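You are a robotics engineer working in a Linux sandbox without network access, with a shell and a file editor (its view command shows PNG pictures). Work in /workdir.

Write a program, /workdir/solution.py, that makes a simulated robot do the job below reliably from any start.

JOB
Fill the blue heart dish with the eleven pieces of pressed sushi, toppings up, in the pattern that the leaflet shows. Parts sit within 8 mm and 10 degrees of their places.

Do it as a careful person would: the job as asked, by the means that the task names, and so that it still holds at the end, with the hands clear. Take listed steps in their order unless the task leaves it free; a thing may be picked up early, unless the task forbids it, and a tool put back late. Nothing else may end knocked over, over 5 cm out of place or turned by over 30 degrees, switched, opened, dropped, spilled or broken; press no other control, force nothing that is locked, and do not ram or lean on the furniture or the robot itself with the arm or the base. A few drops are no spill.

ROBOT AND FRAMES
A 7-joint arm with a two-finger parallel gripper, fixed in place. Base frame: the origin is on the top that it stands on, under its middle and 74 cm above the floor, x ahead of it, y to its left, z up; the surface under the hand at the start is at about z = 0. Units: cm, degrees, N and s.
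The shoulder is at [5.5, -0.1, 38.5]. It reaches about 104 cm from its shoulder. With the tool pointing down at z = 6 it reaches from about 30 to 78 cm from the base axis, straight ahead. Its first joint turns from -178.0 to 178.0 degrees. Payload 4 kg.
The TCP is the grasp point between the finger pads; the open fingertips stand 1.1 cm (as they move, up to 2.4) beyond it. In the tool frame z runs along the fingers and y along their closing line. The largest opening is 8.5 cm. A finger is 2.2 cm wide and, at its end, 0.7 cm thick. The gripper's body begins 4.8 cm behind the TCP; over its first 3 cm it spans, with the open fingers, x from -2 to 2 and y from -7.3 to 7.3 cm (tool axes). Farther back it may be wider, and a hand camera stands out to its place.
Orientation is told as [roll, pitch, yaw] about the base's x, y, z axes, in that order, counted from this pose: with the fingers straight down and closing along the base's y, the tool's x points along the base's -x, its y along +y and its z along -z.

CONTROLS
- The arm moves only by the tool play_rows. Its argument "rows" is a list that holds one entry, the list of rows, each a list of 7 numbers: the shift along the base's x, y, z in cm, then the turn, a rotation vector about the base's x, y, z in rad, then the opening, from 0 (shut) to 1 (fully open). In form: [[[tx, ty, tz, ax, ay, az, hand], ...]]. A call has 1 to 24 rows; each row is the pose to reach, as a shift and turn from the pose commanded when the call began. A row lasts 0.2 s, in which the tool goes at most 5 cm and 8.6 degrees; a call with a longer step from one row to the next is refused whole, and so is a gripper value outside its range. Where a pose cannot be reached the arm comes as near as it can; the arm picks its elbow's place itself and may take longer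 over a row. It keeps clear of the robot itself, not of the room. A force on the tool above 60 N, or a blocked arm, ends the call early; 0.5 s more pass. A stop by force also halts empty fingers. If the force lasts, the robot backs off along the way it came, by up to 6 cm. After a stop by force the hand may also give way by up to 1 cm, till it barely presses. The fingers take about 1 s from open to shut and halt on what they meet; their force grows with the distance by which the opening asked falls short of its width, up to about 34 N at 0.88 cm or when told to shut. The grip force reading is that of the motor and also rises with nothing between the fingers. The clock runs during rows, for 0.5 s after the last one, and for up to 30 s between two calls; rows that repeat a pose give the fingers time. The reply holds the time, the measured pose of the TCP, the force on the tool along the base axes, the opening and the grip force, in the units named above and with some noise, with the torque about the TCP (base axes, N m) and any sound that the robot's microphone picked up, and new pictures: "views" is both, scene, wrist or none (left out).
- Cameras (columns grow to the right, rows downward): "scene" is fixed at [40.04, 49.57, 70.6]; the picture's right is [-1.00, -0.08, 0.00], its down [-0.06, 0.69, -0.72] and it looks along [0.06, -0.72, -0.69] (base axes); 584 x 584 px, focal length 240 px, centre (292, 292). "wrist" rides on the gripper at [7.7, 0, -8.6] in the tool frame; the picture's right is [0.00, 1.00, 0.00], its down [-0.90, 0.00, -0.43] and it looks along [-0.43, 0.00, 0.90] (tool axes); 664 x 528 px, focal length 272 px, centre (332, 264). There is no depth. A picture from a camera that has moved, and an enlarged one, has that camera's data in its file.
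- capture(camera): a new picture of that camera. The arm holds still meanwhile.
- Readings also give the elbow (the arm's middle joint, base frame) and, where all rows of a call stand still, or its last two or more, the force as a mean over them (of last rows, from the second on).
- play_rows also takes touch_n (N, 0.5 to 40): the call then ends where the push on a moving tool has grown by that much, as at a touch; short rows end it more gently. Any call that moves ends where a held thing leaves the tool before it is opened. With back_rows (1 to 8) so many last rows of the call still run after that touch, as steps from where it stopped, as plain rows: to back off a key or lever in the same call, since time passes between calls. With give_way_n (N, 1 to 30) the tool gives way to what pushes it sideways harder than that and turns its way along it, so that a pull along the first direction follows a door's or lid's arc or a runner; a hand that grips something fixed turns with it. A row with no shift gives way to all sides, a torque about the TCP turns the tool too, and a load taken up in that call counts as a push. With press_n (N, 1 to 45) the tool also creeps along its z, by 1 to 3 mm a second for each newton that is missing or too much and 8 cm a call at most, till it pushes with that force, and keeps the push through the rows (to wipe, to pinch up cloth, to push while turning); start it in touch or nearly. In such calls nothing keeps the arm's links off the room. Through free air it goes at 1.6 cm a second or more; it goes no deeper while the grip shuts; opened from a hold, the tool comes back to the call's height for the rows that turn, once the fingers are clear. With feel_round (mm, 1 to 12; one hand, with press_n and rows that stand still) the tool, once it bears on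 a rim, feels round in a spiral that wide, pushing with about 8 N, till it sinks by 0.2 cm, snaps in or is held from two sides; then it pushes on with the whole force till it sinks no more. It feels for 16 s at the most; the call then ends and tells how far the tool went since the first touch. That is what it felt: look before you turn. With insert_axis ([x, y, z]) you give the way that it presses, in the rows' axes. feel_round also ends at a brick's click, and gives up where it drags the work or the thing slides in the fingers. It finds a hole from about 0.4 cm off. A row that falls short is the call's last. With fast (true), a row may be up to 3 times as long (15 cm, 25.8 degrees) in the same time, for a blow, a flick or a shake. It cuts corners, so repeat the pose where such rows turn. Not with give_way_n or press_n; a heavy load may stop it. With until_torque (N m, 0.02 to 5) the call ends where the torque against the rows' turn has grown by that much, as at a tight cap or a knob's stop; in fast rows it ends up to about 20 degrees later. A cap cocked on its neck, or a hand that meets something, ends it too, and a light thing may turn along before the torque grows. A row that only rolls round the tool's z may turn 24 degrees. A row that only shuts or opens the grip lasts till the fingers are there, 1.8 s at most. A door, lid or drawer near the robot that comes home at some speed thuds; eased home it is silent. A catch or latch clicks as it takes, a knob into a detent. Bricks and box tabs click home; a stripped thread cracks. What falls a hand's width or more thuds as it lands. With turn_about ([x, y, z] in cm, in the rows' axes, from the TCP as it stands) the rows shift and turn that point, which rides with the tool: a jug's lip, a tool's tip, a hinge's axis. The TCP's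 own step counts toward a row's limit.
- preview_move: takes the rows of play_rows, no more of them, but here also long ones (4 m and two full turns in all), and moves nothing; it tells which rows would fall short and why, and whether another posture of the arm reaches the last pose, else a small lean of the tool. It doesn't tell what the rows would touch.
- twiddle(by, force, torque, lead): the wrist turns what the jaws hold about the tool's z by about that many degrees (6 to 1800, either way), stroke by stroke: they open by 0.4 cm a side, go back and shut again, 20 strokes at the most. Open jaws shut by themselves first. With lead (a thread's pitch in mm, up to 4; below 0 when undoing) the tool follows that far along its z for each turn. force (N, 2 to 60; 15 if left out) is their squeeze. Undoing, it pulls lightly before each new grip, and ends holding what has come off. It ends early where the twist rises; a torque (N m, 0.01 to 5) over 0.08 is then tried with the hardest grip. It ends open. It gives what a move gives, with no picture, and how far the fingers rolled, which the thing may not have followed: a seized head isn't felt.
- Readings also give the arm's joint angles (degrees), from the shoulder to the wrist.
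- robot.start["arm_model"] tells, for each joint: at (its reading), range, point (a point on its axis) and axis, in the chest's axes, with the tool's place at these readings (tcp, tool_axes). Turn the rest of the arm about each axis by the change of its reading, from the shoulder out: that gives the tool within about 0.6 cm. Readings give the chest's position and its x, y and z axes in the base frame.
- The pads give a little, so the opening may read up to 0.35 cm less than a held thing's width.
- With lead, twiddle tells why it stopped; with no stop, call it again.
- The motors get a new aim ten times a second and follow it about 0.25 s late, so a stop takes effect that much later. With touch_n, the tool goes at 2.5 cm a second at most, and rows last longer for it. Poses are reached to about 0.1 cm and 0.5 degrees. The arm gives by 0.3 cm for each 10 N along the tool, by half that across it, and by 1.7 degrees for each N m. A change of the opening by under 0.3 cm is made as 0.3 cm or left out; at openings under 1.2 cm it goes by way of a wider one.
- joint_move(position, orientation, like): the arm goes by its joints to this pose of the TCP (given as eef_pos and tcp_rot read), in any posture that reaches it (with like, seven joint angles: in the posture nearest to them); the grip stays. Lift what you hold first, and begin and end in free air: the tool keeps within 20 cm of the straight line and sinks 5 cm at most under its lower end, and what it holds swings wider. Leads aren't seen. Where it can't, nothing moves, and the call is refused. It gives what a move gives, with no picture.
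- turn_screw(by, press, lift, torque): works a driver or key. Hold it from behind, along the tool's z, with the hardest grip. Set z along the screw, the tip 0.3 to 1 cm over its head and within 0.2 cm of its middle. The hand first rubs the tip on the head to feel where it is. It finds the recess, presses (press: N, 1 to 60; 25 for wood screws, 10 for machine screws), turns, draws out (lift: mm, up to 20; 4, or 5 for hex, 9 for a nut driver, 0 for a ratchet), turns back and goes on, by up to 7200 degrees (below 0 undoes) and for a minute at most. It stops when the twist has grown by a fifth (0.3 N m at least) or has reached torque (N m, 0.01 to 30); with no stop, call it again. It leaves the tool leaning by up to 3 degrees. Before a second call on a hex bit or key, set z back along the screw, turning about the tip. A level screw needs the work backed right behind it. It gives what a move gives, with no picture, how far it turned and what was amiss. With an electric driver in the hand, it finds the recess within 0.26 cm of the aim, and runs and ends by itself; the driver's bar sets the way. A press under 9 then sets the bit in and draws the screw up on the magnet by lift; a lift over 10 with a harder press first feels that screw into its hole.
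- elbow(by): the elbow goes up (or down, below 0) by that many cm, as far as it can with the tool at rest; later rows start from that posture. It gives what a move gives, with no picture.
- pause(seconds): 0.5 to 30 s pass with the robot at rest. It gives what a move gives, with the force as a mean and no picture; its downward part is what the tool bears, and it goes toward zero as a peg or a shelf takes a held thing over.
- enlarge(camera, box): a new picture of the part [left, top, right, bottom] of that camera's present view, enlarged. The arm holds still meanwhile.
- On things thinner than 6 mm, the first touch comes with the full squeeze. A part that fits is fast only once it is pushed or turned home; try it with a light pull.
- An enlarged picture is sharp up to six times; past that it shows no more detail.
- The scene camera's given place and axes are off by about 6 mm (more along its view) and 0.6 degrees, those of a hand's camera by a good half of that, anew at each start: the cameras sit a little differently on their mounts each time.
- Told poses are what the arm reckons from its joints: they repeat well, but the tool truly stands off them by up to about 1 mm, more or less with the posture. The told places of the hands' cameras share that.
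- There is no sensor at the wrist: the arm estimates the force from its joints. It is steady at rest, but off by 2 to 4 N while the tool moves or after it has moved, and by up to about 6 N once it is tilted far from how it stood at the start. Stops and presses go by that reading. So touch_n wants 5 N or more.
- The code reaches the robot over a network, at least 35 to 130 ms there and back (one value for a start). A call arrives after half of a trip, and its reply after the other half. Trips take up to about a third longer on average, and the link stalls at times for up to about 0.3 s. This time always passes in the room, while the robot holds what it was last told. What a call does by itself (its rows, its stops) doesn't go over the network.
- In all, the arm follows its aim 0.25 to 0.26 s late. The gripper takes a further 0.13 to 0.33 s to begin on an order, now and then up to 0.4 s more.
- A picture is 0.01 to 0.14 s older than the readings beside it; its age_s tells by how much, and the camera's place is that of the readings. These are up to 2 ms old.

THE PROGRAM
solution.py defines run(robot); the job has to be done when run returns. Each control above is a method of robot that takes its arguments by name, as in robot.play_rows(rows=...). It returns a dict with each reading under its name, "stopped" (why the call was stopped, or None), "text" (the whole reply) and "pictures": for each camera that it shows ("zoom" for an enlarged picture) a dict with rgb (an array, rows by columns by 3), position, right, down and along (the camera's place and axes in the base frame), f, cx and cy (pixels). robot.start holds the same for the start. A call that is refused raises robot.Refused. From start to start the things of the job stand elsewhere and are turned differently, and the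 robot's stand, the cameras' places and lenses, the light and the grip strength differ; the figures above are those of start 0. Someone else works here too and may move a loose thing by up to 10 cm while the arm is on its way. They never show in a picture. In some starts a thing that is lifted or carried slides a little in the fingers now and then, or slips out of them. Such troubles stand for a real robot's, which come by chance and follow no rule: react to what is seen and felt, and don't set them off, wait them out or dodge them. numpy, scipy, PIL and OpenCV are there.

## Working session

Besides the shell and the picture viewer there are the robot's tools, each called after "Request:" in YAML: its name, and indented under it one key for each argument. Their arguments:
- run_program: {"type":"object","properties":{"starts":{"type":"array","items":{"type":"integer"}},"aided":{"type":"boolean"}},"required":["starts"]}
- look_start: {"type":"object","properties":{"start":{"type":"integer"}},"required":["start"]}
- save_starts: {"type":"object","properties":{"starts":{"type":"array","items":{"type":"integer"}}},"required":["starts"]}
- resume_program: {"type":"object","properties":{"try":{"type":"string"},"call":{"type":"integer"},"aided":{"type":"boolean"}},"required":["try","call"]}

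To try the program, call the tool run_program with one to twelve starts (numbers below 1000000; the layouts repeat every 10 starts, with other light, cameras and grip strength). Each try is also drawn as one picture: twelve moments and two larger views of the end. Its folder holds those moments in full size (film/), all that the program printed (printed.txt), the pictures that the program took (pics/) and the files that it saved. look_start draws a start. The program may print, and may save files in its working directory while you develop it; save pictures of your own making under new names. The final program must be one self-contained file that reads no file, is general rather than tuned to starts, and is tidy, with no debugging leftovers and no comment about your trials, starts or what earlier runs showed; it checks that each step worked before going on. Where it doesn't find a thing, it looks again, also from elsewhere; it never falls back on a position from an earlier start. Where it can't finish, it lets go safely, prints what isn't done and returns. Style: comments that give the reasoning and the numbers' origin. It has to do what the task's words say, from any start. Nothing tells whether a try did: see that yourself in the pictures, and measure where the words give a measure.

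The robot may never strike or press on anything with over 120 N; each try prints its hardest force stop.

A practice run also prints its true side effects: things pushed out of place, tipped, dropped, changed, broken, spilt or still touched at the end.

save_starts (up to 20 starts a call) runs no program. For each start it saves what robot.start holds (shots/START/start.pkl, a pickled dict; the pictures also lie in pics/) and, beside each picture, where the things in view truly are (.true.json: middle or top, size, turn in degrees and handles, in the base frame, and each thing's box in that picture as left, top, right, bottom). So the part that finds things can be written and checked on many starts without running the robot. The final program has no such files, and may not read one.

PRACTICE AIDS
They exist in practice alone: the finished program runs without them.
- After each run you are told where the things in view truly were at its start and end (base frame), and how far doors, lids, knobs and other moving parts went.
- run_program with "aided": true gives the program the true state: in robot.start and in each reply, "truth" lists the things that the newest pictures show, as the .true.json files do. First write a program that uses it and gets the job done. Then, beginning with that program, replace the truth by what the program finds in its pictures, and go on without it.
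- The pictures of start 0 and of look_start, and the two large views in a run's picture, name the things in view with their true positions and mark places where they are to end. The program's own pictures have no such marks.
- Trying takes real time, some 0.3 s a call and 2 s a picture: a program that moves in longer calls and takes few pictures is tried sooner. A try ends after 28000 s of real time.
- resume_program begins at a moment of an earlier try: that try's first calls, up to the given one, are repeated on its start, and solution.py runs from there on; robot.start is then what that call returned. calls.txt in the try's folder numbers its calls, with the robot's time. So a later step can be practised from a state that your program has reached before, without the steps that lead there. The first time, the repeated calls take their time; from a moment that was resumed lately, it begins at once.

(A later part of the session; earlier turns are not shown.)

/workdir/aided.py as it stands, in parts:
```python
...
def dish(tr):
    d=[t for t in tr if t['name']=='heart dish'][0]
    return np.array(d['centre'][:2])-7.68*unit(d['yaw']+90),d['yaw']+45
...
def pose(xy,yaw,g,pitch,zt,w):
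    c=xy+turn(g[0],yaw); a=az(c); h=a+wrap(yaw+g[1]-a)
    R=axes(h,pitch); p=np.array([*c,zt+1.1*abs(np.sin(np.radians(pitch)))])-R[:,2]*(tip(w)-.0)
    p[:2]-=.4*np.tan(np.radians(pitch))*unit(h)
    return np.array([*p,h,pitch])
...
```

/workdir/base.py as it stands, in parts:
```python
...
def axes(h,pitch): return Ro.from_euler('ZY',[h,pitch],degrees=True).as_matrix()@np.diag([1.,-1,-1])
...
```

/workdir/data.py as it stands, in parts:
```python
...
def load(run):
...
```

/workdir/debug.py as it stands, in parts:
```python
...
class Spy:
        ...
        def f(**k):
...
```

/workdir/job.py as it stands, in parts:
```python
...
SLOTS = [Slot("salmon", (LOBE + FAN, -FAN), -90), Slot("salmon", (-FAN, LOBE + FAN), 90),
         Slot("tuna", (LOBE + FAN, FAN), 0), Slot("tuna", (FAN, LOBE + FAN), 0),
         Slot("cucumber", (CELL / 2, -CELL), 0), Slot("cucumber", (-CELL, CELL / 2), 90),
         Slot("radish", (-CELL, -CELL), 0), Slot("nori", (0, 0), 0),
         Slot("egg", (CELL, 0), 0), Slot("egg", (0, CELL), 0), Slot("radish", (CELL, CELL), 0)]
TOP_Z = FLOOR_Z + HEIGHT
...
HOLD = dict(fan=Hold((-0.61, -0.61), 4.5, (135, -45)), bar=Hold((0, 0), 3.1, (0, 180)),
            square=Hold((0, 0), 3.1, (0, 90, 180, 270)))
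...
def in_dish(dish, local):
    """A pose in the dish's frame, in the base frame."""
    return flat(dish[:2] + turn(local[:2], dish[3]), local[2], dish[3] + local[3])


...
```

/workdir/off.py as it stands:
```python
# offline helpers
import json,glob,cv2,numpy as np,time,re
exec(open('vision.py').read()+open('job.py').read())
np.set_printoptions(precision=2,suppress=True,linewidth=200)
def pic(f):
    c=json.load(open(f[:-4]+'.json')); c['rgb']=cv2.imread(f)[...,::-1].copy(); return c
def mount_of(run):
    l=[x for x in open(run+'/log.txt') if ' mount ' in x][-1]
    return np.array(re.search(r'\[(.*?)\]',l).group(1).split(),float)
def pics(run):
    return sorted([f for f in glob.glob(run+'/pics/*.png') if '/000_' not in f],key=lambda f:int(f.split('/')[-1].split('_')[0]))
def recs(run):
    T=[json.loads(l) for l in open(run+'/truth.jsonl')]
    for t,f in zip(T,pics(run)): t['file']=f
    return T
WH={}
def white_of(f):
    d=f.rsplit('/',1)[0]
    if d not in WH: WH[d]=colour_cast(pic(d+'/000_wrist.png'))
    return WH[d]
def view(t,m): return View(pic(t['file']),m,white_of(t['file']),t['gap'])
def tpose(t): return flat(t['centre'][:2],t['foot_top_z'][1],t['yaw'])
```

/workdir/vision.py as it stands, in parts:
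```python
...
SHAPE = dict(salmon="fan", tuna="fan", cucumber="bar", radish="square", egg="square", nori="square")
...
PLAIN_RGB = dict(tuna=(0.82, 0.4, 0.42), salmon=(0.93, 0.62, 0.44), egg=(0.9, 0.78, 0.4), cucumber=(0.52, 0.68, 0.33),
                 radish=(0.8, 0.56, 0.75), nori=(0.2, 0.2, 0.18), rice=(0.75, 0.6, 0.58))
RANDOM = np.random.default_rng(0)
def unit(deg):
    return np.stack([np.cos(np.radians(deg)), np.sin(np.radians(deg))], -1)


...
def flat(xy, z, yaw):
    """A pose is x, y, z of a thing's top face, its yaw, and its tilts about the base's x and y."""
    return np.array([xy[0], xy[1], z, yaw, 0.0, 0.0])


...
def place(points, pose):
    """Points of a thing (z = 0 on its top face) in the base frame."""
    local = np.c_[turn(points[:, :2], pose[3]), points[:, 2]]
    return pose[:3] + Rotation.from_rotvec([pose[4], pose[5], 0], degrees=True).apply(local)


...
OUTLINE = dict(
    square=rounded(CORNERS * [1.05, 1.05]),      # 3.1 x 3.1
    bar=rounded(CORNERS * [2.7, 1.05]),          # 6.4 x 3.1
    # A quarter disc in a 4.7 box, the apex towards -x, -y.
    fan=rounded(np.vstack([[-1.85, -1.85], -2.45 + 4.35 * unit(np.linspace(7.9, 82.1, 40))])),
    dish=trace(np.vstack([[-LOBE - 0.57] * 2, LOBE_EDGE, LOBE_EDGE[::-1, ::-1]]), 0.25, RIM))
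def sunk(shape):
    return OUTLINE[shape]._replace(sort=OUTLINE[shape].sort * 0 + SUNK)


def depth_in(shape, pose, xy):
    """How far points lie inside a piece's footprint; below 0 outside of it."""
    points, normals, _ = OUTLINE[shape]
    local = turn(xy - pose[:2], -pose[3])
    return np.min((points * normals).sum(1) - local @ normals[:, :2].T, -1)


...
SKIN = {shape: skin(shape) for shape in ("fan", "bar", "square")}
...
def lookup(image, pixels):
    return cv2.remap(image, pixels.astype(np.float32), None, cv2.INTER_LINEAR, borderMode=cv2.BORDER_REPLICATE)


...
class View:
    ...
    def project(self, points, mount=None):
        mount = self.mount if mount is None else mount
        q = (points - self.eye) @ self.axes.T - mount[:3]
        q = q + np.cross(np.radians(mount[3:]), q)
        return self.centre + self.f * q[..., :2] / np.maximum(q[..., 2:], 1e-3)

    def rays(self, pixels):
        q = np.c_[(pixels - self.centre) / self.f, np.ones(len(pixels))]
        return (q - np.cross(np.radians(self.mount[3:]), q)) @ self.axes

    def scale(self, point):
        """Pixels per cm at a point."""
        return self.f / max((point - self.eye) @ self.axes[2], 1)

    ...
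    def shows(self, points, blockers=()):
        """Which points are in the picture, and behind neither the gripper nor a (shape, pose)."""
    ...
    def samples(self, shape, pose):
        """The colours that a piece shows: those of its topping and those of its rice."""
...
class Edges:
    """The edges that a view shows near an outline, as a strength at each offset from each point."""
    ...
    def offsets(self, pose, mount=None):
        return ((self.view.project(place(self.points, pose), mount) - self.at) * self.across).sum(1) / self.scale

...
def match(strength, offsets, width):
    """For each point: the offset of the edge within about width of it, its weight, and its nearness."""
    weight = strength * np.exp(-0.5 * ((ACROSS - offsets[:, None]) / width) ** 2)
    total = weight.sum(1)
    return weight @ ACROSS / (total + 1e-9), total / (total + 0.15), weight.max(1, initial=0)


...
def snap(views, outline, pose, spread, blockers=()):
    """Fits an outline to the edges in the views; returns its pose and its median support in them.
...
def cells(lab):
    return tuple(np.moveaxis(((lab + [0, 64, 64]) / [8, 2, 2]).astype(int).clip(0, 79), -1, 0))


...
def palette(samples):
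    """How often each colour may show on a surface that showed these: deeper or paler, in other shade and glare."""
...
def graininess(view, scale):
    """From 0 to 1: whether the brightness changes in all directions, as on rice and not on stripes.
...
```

View /workdir/m.png

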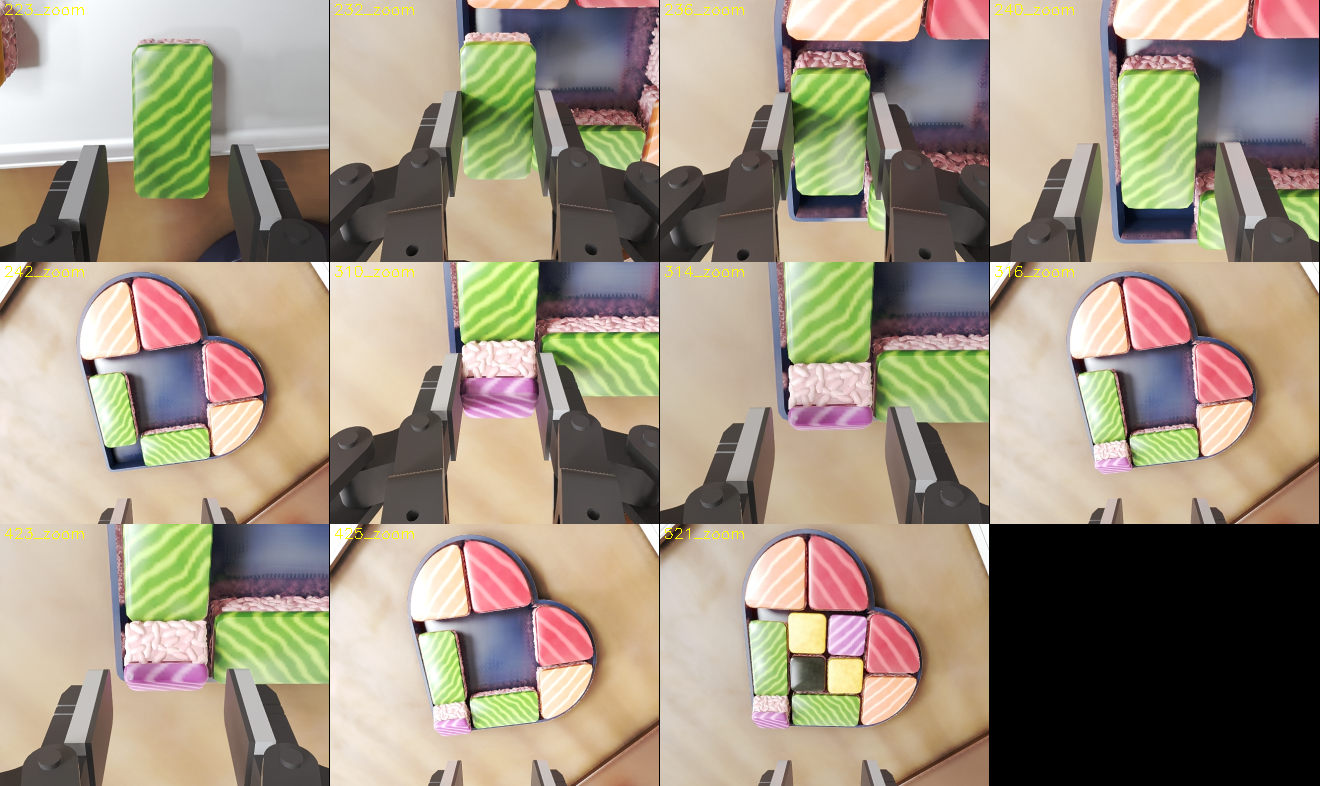

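```bash
cd /workdir && cp job.py job_v9.py && cp vision.py vision_v9.py && cat > t49.py <<'EOF'
exec(open('off.py').read())
import os,pickle,sys
from multiprocessing import Pool
cv2.setNumThreads(1)
def measures(v,shape,outline,pose,G):
    e=Edges(v,outline,pose,()); idx=e.dbg[0]
    near=match(e.strength,e.offsets(pose),max(0.06,1.3/e.scale))[2]; n=outline.normals[idx,:2]
    if len(near)<10: return [0]*6
    mean=near.sum()/max(len(near),40)
    U=unit(np.arange(0,360,15)); c=n@U.T
    axis=((near@c**2+.7*2)/((c**2).sum(0)+2)).min()
    w=c.clip(0)**2; side=((near@w+.7*2)/(w.sum(0)+2)).min()
    w=c.clip(0)**8; side8=((near@w+.7*2)/(w.sum(0)+2)).min()
    pts,ar,rice=SKIN[shape]; top=pts[(pts[:,2]==0)&(depth_in(shape,np.zeros(6),pts[:,:2])>.4)]; at=place(top,pose); at=at[v.shows(at)]
    g=lookup(G,v.project(at)[None])[0] if len(at) else np.zeros(1)
    return [mean,axis,side,side8,g.mean(),np.mean(g>.5)]
def one(R):
    rng=np.random.default_rng(0); T=recs(R); mount=mount_of(R); out=[]
    for tag,pick in (('look_at_dish',slice(1,None,3)),('fill',slice(None))):
      L=[t for t in T if t['tag']==tag and t['truth']]
      for t in (L if '055' in R else L[pick]):
        v=view(t,mount); d=[x for x in t['truth'] if x['name']=='heart dish']
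        if not d: continue
        d=d[0]; dish=flat(np.array(d['centre'][:2])-(7.68-4.95*2**.5)*unit(d['yaw']+90),2.1,d['yaw']+45); G=graininess(v,v.scale(dish[:3]))
        mid=v.rays(np.array([v.rgb.shape[1::-1]])/2)[0]; mid=v.eye+mid*(3.1-v.eye[2])/mid[2]
        for k,sl in enumerate(SLOTS):
            p=in_dish(dish,flat(sl.xy,TOP_Z,sl.yaw)); C=[x for x in t['truth'] if x['name'].startswith(sl.kind) and np.linalg.norm(x['centre'][:2]-p[:2])<2]
            if not C or tag=='fill' and np.linalg.norm(mid[:2]-p[:2])>1.5: continue
            x=C[0]; shape=SHAPE[sl.kind]; good=x['tilt']<4 and abs(x['foot_top_z'][1]-3.1)<.2 and np.linalg.norm(x['centre'][:2]-p[:2])<.5
            starts=[('T' if good else 'BAD',p)]
            if good and rng.random()<.6:
                q=p.copy(); q[:2]=x['centre'][:2]+rng.uniform(.9,1.6)*unit(p[3]+90*rng.integers(4)); starts.append(('shift',q))
            for name,s in starts:
                q,sup=snap([v],sunk(shape),s,[.3,.3,0,4,0,0] if tag!='fill' or 1 else [.06,.06,0,.5,0,0])
                err=np.linalg.norm(q[:2]-x['centre'][:2])
                if name=='shift' and (err<.45 or np.linalg.norm((q-s)[:2])>.65): continue
                out.append((R[5:],t['file'][-12:],tag,name,sl.kind,err,*measures(v,shape,sunk(shape),q,G)))
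    print(R,len(out),flush=True); return out
L=['runs/055_start409']+sorted(glob.glob('runs/053*'))+['runs/051_start%d'%s for s in(337,314,340,329,355)]+['runs/052_start345','runs/052_start321','runs/036_start136','runs/036_start137']
with Pool(2) as p: D=sum(p.map(one,L,1),[])
pickle.dump(D,open('ver.pkl','wb'))
EOF
time OMP_NUM_THREADS=1 OPENBLAS_NUM_THREADS=1 timeout 570 python3 t49.py | tail -1; cat > t50.py <<'EOF'
import pickle,numpy as np
np.set_printoptions(precision=2,suppress=True,linewidth=200)
D=pickle.load(open('ver.pkl','rb'))
for tag in('look_at_dish','fill'):
  for name,q in(('T',[0,1,5,50]),('shift',[50,90,99,100])):
    A=np.array([d[6:] for d in D if d[2]==tag and d[3]==name]); print(tag,name,len(A))
    for i,m in enumerate('mean axis side side8 grain grain>'.split()): print('   ',m,np.percentile(A[:,i],q if i<4 else [50,95,99,100]))
for d in D:
    if d[3]=='BAD': print(*d[:5],np.array(d[5:]))
print('worst true'); 
for d in sorted([d for d in D if d[3]=='T'],key=lambda d:d[8])[:12]: print(*d[:5],np.array(d[5:]))
EOF
python3 t50.py
```

```text
runs/036_start136 76
look_at_dish T 581
    mean [0.59 0.71 0.79 0.9 ]
    axis [0.49 0.61 0.7  0.87]
    side [0.07 0.35 0.53 0.82]
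    side8 [0.05 0.25 0.51 0.76]
    grain [0.13 0.84 0.93 0.94]
    grain> [0.05 0.92 0.97 1.  ]
look_at_dish shift 194
    mean [0.41 0.59 0.66 0.73]
    axis [0.22 0.4  0.55 0.57]
    side [0.17 0.27 0.34 0.4 ]
    side8 [0.16 0.24 0.35 0.39]
    grain [0.38 0.83 0.96 0.97]
    grain> [0.37 0.88 1.   1.  ]
fill T 177
    mean [0.67 0.76 0.85 0.92]
    axis [0.5  0.62 0.8  0.89]
    side [0.09 0.27 0.73 0.85]
    side8 [0.08 0.17 0.66 0.8 ]
    grain [0.24 0.89 0.94 0.96]
    grain> [0.15 0.96 1.   1.  ]
fill shift 97
    mean [0.44 0.65 0.74 0.74]
    axis [0.23 0.49 0.61 0.62]
    side [0.2  0.34 0.41 0.44]
    side8 [0.19 0.34 0.41 0.42]
    grain [0.45 0.95 0.98 0.99]
    grain> [0.4 1.  1.  1. ]
055_start409 242_zoom.png look_at_dish BAD cucumber [1.12 0.72 0.56 0.38 0.36 0.35 0.25]
055_start409 270_zoom.png look_at_dish BAD cucumber [1.   0.72 0.58 0.39 0.39 0.36 0.25]
055_start409 292_zoom.png look_at_dish BAD cucumber [0.77 0.71 0.49 0.26 0.23 0.35 0.31]
055_start409 316_zoom.png look_at_dish BAD cucumber [0.95 0.72 0.55 0.36 0.35 0.43 0.37]
055_start409 316_zoom.png look_at_dish BAD radish [0.15 0.67 0.58 0.44 0.42 0.98 1.  ]
055_start409 318_zoom.png look_at_dish BAD cucumber [1.03 0.73 0.61 0.35 0.33 0.51 0.45]
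055_start409 318_zoom.png look_at_dish BAD radish [0.14 0.72 0.67 0.52 0.5  0.98 1.  ]
055_start409 350_zoom.png look_at_dish BAD cucumber [0.99 0.71 0.53 0.35 0.34 0.35 0.29]
055_start409 382_zoom.png look_at_dish BAD cucumber [0.96 0.73 0.54 0.33 0.33 0.35 0.31]
055_start409 399_zoom.png look_at_dish BAD cucumber [0.66 0.73 0.53 0.31 0.29 0.41 0.35]
055_start409 425_zoom.png look_at_dish BAD cucumber [0.82 0.74 0.53 0.28 0.25 0.31 0.25]
055_start409 425_zoom.png look_at_dish BAD radish [0.13 0.72 0.64 0.55 0.51 0.96 1.  ]
055_start409 449_zoom.png look_at_dish BAD cucumber [0.06 0.91 0.79 0.71 0.69 0.34 0.25]
055_start409 449_zoom.png look_at_dish BAD radish [0.29 0.72 0.64 0.44 0.41 0.98 1.  ]
055_start409 473_zoom.png look_at_dish BAD cucumber [0.8  0.74 0.53 0.26 0.24 0.36 0.26]
055_start409 473_zoom.png look_at_dish BAD radish [0.12 0.7  0.62 0.51 0.48 0.97 1.  ]
055_start409 497_zoom.png look_at_dish BAD cucumber [0.82 0.73 0.53 0.26 0.24 0.33 0.26]
055_start409 497_zoom.png look_at_dish BAD radish [0.11 0.71 0.64 0.53 0.5  0.97 1.  ]
055_start409 521_zoom.png look_at_dish BAD cucumber [0.81 0.73 0.53 0.26 0.24 0.43 0.37]
055_start409 521_zoom.png look_at_dish BAD radish [0.3  0.7  0.63 0.42 0.39 0.98 1.  ]
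055_start409 240_zoom.png fill BAD cucumber [0.55 0.77 0.58 0.37 0.35 0.48 0.34]
055_start409 314_zoom.png fill BAD radish [0.18 0.75 0.65 0.48 0.48 0.99 1.  ]
055_start409 423_zoom.png fill BAD radish [0.02 0.75 0.68 0.54 0.54 0.99 1.  ]
worst true
053_start200 353_zoom.png look_at_dish T cucumber [0.1  0.61 0.5  0.07 0.05 0.04 0.03]
053_start200 274_zoom.png look_at_dish T cucumber [0.09 0.63 0.51 0.09 0.07 0.05 0.03]
053_start200 244_zoom.png fill T radish [0.17 0.67 0.5  0.09 0.08 0.07 0.04]
053_start200 303_zoom.png look_at_dish T radish [0.21 0.73 0.53 0.15 0.1  0.04 0.  ]
053_start200 218_zoom.png fill T cucumber [0.13 0.78 0.52 0.15 0.11 0.02 0.  ]
052_start345 088_zoom.png look_at_dish T salmon [0.29 0.71 0.49 0.19 0.15 0.   0.  ]
051_start337 104_zoom.png fill T salmon [0.21 0.74 0.66 0.31 0.18 0.03 0.03]
053_start323 236_zoom.png look_at_dish T salmon [0.13 0.72 0.65 0.33 0.2  0.01 0.  ]
053_start200 303_zoom.png look_at_dish T cucumber [0.11 0.7  0.64 0.35 0.33 0.03 0.  ]
053_start200 353_zoom.png look_at_dish T salmon [0.13 0.7  0.64 0.35 0.24 0.01 0.  ]
053_start200 353_zoom.png look_at_dish T radish [0.21 0.62 0.62 0.35 0.3  0.01 0.  ]
053_start200 117_zoom.png look_at_dish T salmon [0.12 0.59 0.56 0.37 0.35 0.   0.  ]
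real	1m4.486s
user	2m1.350s
sys	0m2.793s
```

```bash
cd /workdir && cat > t51.py <<'EOF'
exec(open('t49.py').read().split('def one(R)')[0])
def rice_share(v,P,kind,pose):
    shape=SHAPE[kind]; pts=SKIN[shape].points; top=pts[(pts[:,2]==0)&(depth_in(shape,np.zeros(6),pts[:,:2])>.3)]; at=place(top,pose); at=at[v.shows(at)]
    if not len(at): return [0,0]
    sc=v.scale(pose[:3]); px=v.project(at)[None]
    col=cells(lookup(cv2.GaussianBlur(v.lab,(0,0),.04*sc),px)[0]); g=lookup(graininess(v,sc),px)[0]
    t,r=P[kind][col],P['rice'][col]*g
    return [np.mean(r>t+2e-5),np.mean(r/(r+t+2e-5))]
def one(R):
    T=recs(R); mount=mount_of(R); out=[]
    colours={name:[rgb*RANDOM.lognormal(0,.06,(20,3))] for name,rgb in PLAIN_RGB.items()}; P=None
    for t in T:
        S=[x for x in t['truth'] or [] if 'sushi' in x['name'] and x['name'].split()[0] in SHAPE]
        if not S or 'zoom' not in t['file'] or t['tag'] not in('close_in','measure','fill','ring'): continue
        v=view(t,mount); mid=v.rays(np.array([v.rgb.shape[1::-1]])/2)[0]
        x=min(S,key=lambda x:np.linalg.norm(np.cross(x['centre']+np.array([0,0,1.1])-v.eye,mid))-(x['centre'][2]*.3 if t['tag']=='measure' else 0)); kind=x['name'].split()[0]; shape=SHAPE[kind]
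        if np.linalg.norm(np.cross(x['centre']+np.array([0,0,1.1])-v.eye,mid))>3: continue
        p=flat(x['centre'][:2],x['centre'][2]+1.15,x['yaw']); good=x['tilt']<5
        if t['tag']=='ring' and good: continue
        if good and t['tag'] in('close_in','measure'):
            for name,s in zip((kind,'rice'),v.samples(shape,p)): colours[name].append(s)
            P=None
        if t['tag']=='close_in': continue
        P=P or {n:palette(colours[n]) for n in colours}
        ol=OUTLINE[shape] if t['tag']=='measure' else sunk(shape); O=[ol]
        if t['tag']=='measure':
            h=np.degrees(np.arctan2(*v.axes[0][1::-1]))-p[3]; line=np.r_[unit(h),0]
            inw=np.outer((ol.points-[*HOLD[shape].at,0])@line,line)/HOLD[shape].width
            O=[ol._replace(points=ol.points-by*inw) for by in(.05,.17,.3)]
        q,sup,o=max(((*snap([v],o,p,[.12,.12,.2,2,1,1]),o) for o in O),key=lambda f:f[1])
        out.append((R[5:],t['file'][-12:],t['tag'],'T' if good else 'BAD',kind,x['tilt'],*measures(v,shape,o,q,v.lab[...,0]*0)[:4],*rice_share(v,P,kind,q)))
    print(R,len(out),flush=True); return out
L=['runs/055_start409']+sorted(glob.glob('runs/053*'))+['runs/051_start%d'%s for s in(337,314,340,329,355)]+['runs/052_start345','runs/052_start321','runs/036_start136','runs/036_start137','runs/044_start131','runs/043_start131']
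with Pool(2) as p: D=sum(p.map(one,L,1),[])
pickle.dump(D,open('ver2.pkl','wb'))
EOF
time OMP_NUM_THREADS=1 OPENBLAS_NUM_THREADS=1 timeout 570 python3 t51.py | tail -1; cat > t52.py <<'EOF'
import pickle,numpy as np
np.set_printoptions(precision=2,suppress=True,linewidth=200)
D=pickle.load(open('ver2.pkl','rb'))
for tag in('measure','fill'):
    A=np.array([d[6:] for d in D if d[2]==tag and d[3]=='T']); print(tag,len(A))
    for i,m in enumerate('mean axis side side8 rice> rice'.split()): print('   ',m,np.percentile(A[:,i],[0,1,5,50] if i<4 else [50,95,99,100]))
for d in D:
    if d[3]=='BAD' and d[2]!='ring': print(*d[:5],np.array(d[5:]))
A=np.array([d[5:] for d in D if d[2]=='ring']); 
for lo,hi in((5,25),(25,70),(70,120),(120,181)):
    k=(A[:,0]>lo)&(A[:,0]<=hi)
    if k.any(): print('ring',lo,k.sum(),np.percentile(A[k,5],[10,50,90]))
print('worst true'); 
for d in sorted([d for d in D if d[3]=='T'],key=lambda d:-d[10])[:6]+sorted([d for d in D if d[3]=='T' and d[2]=='measure'],key=lambda d:d[7])[:8]: print(*d[:5],np.array(d[5:]))
EOF
python3 t52.py
```

```text
runs/036_start136 249multiprocessing.pool.RemoteTraceback: 
"""
Traceback (most recent call last):
  File "/workdir/t51.py", line 15, in one
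    v=view(t,mount); mid=v.rays(np.array([v.rgb.shape[1::-1]])/2)[0]
  File "<string>", line 21, in view
  File "<string>", line 19, in white_of
  File "<string>", line 6, in pic
FileNotFoundError: [Errno 2] No such file or directory: 'runs/044_start131/pics/000_wrist.json'
"""

The above exception was the direct cause of the following exception:

Traceback (most recent call last):
  File "/workdir/t51.py", line 34, in <module>
    with Pool(2) as p: D=sum(p.map(one,L,1),[])
                             ~~~~~^^^^^^^^^
FileNotFoundError: [Errno 2] No such file or directory: 'runs/044_start131/pics/000_wrist.json'

real	2m42.132s
user	4m28.075s
sys	0m14.521s
Traceback (most recent call last):
  File "/workdir/t52.py", line 3, in <module>
    D=pickle.load(open('ver2.pkl','rb'))
                  ~~~~^^^^^^^^^^^^^^^^^
FileNotFoundError: [Errno 2] No such file or directory: 'ver2.pkl'
```

```bash
cd /workdir && sed -i "s/,'runs\/044_start131','runs\/043_start131'\]/,'runs\/043_start131','runs\/046_start155','runs\/046_start158']/" t51.py && time OMP_NUM_THREADS=1 OPENBLAS_NUM_THREADS=1 timeout 570 python3 t51.py | tail -1; python3 t52.py
```

```text
runs/036_start136 249
measure 397
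    mean [0.66 0.73 0.8  0.89]
    axis [0.48 0.6  0.7  0.86]
    side [0.21 0.34 0.61 0.8 ]
    side8 [0.13 0.3  0.58 0.73]
    rice> [0.   0.09 0.18 0.28]
    rice [0.03 0.16 0.25 0.28]
fill 195
    mean [0.67 0.73 0.83 0.92]
    axis [0.48 0.63 0.76 0.89]
    side [0.1  0.29 0.62 0.84]
    side8 [0.08 0.18 0.55 0.78]
    rice> [0.   0.03 0.1  0.2 ]
    rice [0.02 0.09 0.13 0.22]
055_start409 232_zoom.png measure BAD cucumber [8.   0.76 0.62 0.34 0.34 0.   0.  ]
055_start409 261_zoom.png measure BAD radish [41.    0.53  0.43  0.1   0.1   0.4   0.36]
055_start409 310_zoom.png measure BAD radish [31.    0.61  0.58  0.24  0.25  0.2   0.15]
055_start409 314_zoom.png fill BAD radish [52.    0.72  0.7   0.54  0.52  0.6   0.51]
055_start409 417_zoom.png measure BAD radish [41.    0.57  0.48  0.18  0.16  0.4   0.34]
055_start409 423_zoom.png fill BAD radish [49.    0.82  0.78  0.72  0.7   0.6   0.49]
053_start305 078_zoom.png measure BAD salmon [6.   0.56 0.36 0.27 0.28 0.03 0.11]
036_start136 130_zoom.png measure BAD salmon [5.   0.66 0.57 0.55 0.43 0.02 0.09]
ring 5 5 [0. 0. 0.]
ring 25 5 [0.22 0.28 0.52]
ring 70 25 [0.25 0.64 0.8 ]
ring 120 248 [0.83 0.91 0.95]
worst true
053_start323 225_zoom.png measure T nori [0.   0.92 0.9  0.83 0.78 0.28 0.25]
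053_start200 264_zoom.png measure T nori [0.   0.72 0.56 0.21 0.13 0.24 0.27]
053_start323 230_zoom.png measure T nori [0.   0.92 0.89 0.85 0.74 0.24 0.21]
053_start311 061_zoom.png measure T salmon [0.   0.82 0.81 0.72 0.68 0.21 0.23]
053_start200 272_zoom.png fill T nori [0.   0.89 0.86 0.84 0.79 0.2  0.22]
036_start137 046_zoom.png measure T salmon [0.   0.89 0.85 0.81 0.74 0.17 0.25]
051_start314 159_zoom.png measure T cucumber [1.   0.81 0.48 0.48 0.44 0.   0.02]
053_start200 264_zoom.png measure T nori [0.   0.72 0.56 0.21 0.13 0.24 0.27]
053_start200 290_zoom.png measure T egg [0.   0.72 0.57 0.21 0.17 0.   0.01]
051_start337 100_zoom.png measure T salmon [1.   0.66 0.59 0.26 0.16 0.   0.04]
053_start200 268_zoom.png measure T nori [0.   0.76 0.6  0.28 0.21 0.16 0.23]
053_start308 105_zoom.png measure T salmon [2.   0.7  0.61 0.49 0.47 0.09 0.28]
051_start340 170_zoom.png measure T cucumber [0.   0.83 0.63 0.63 0.62 0.   0.01]
051_start329 080_zoom.png measure T salmon [4.   0.73 0.64 0.6  0.59 0.06 0.14]
real	2m49.062s
user	5m5.962s
sys	0m16.920s
```

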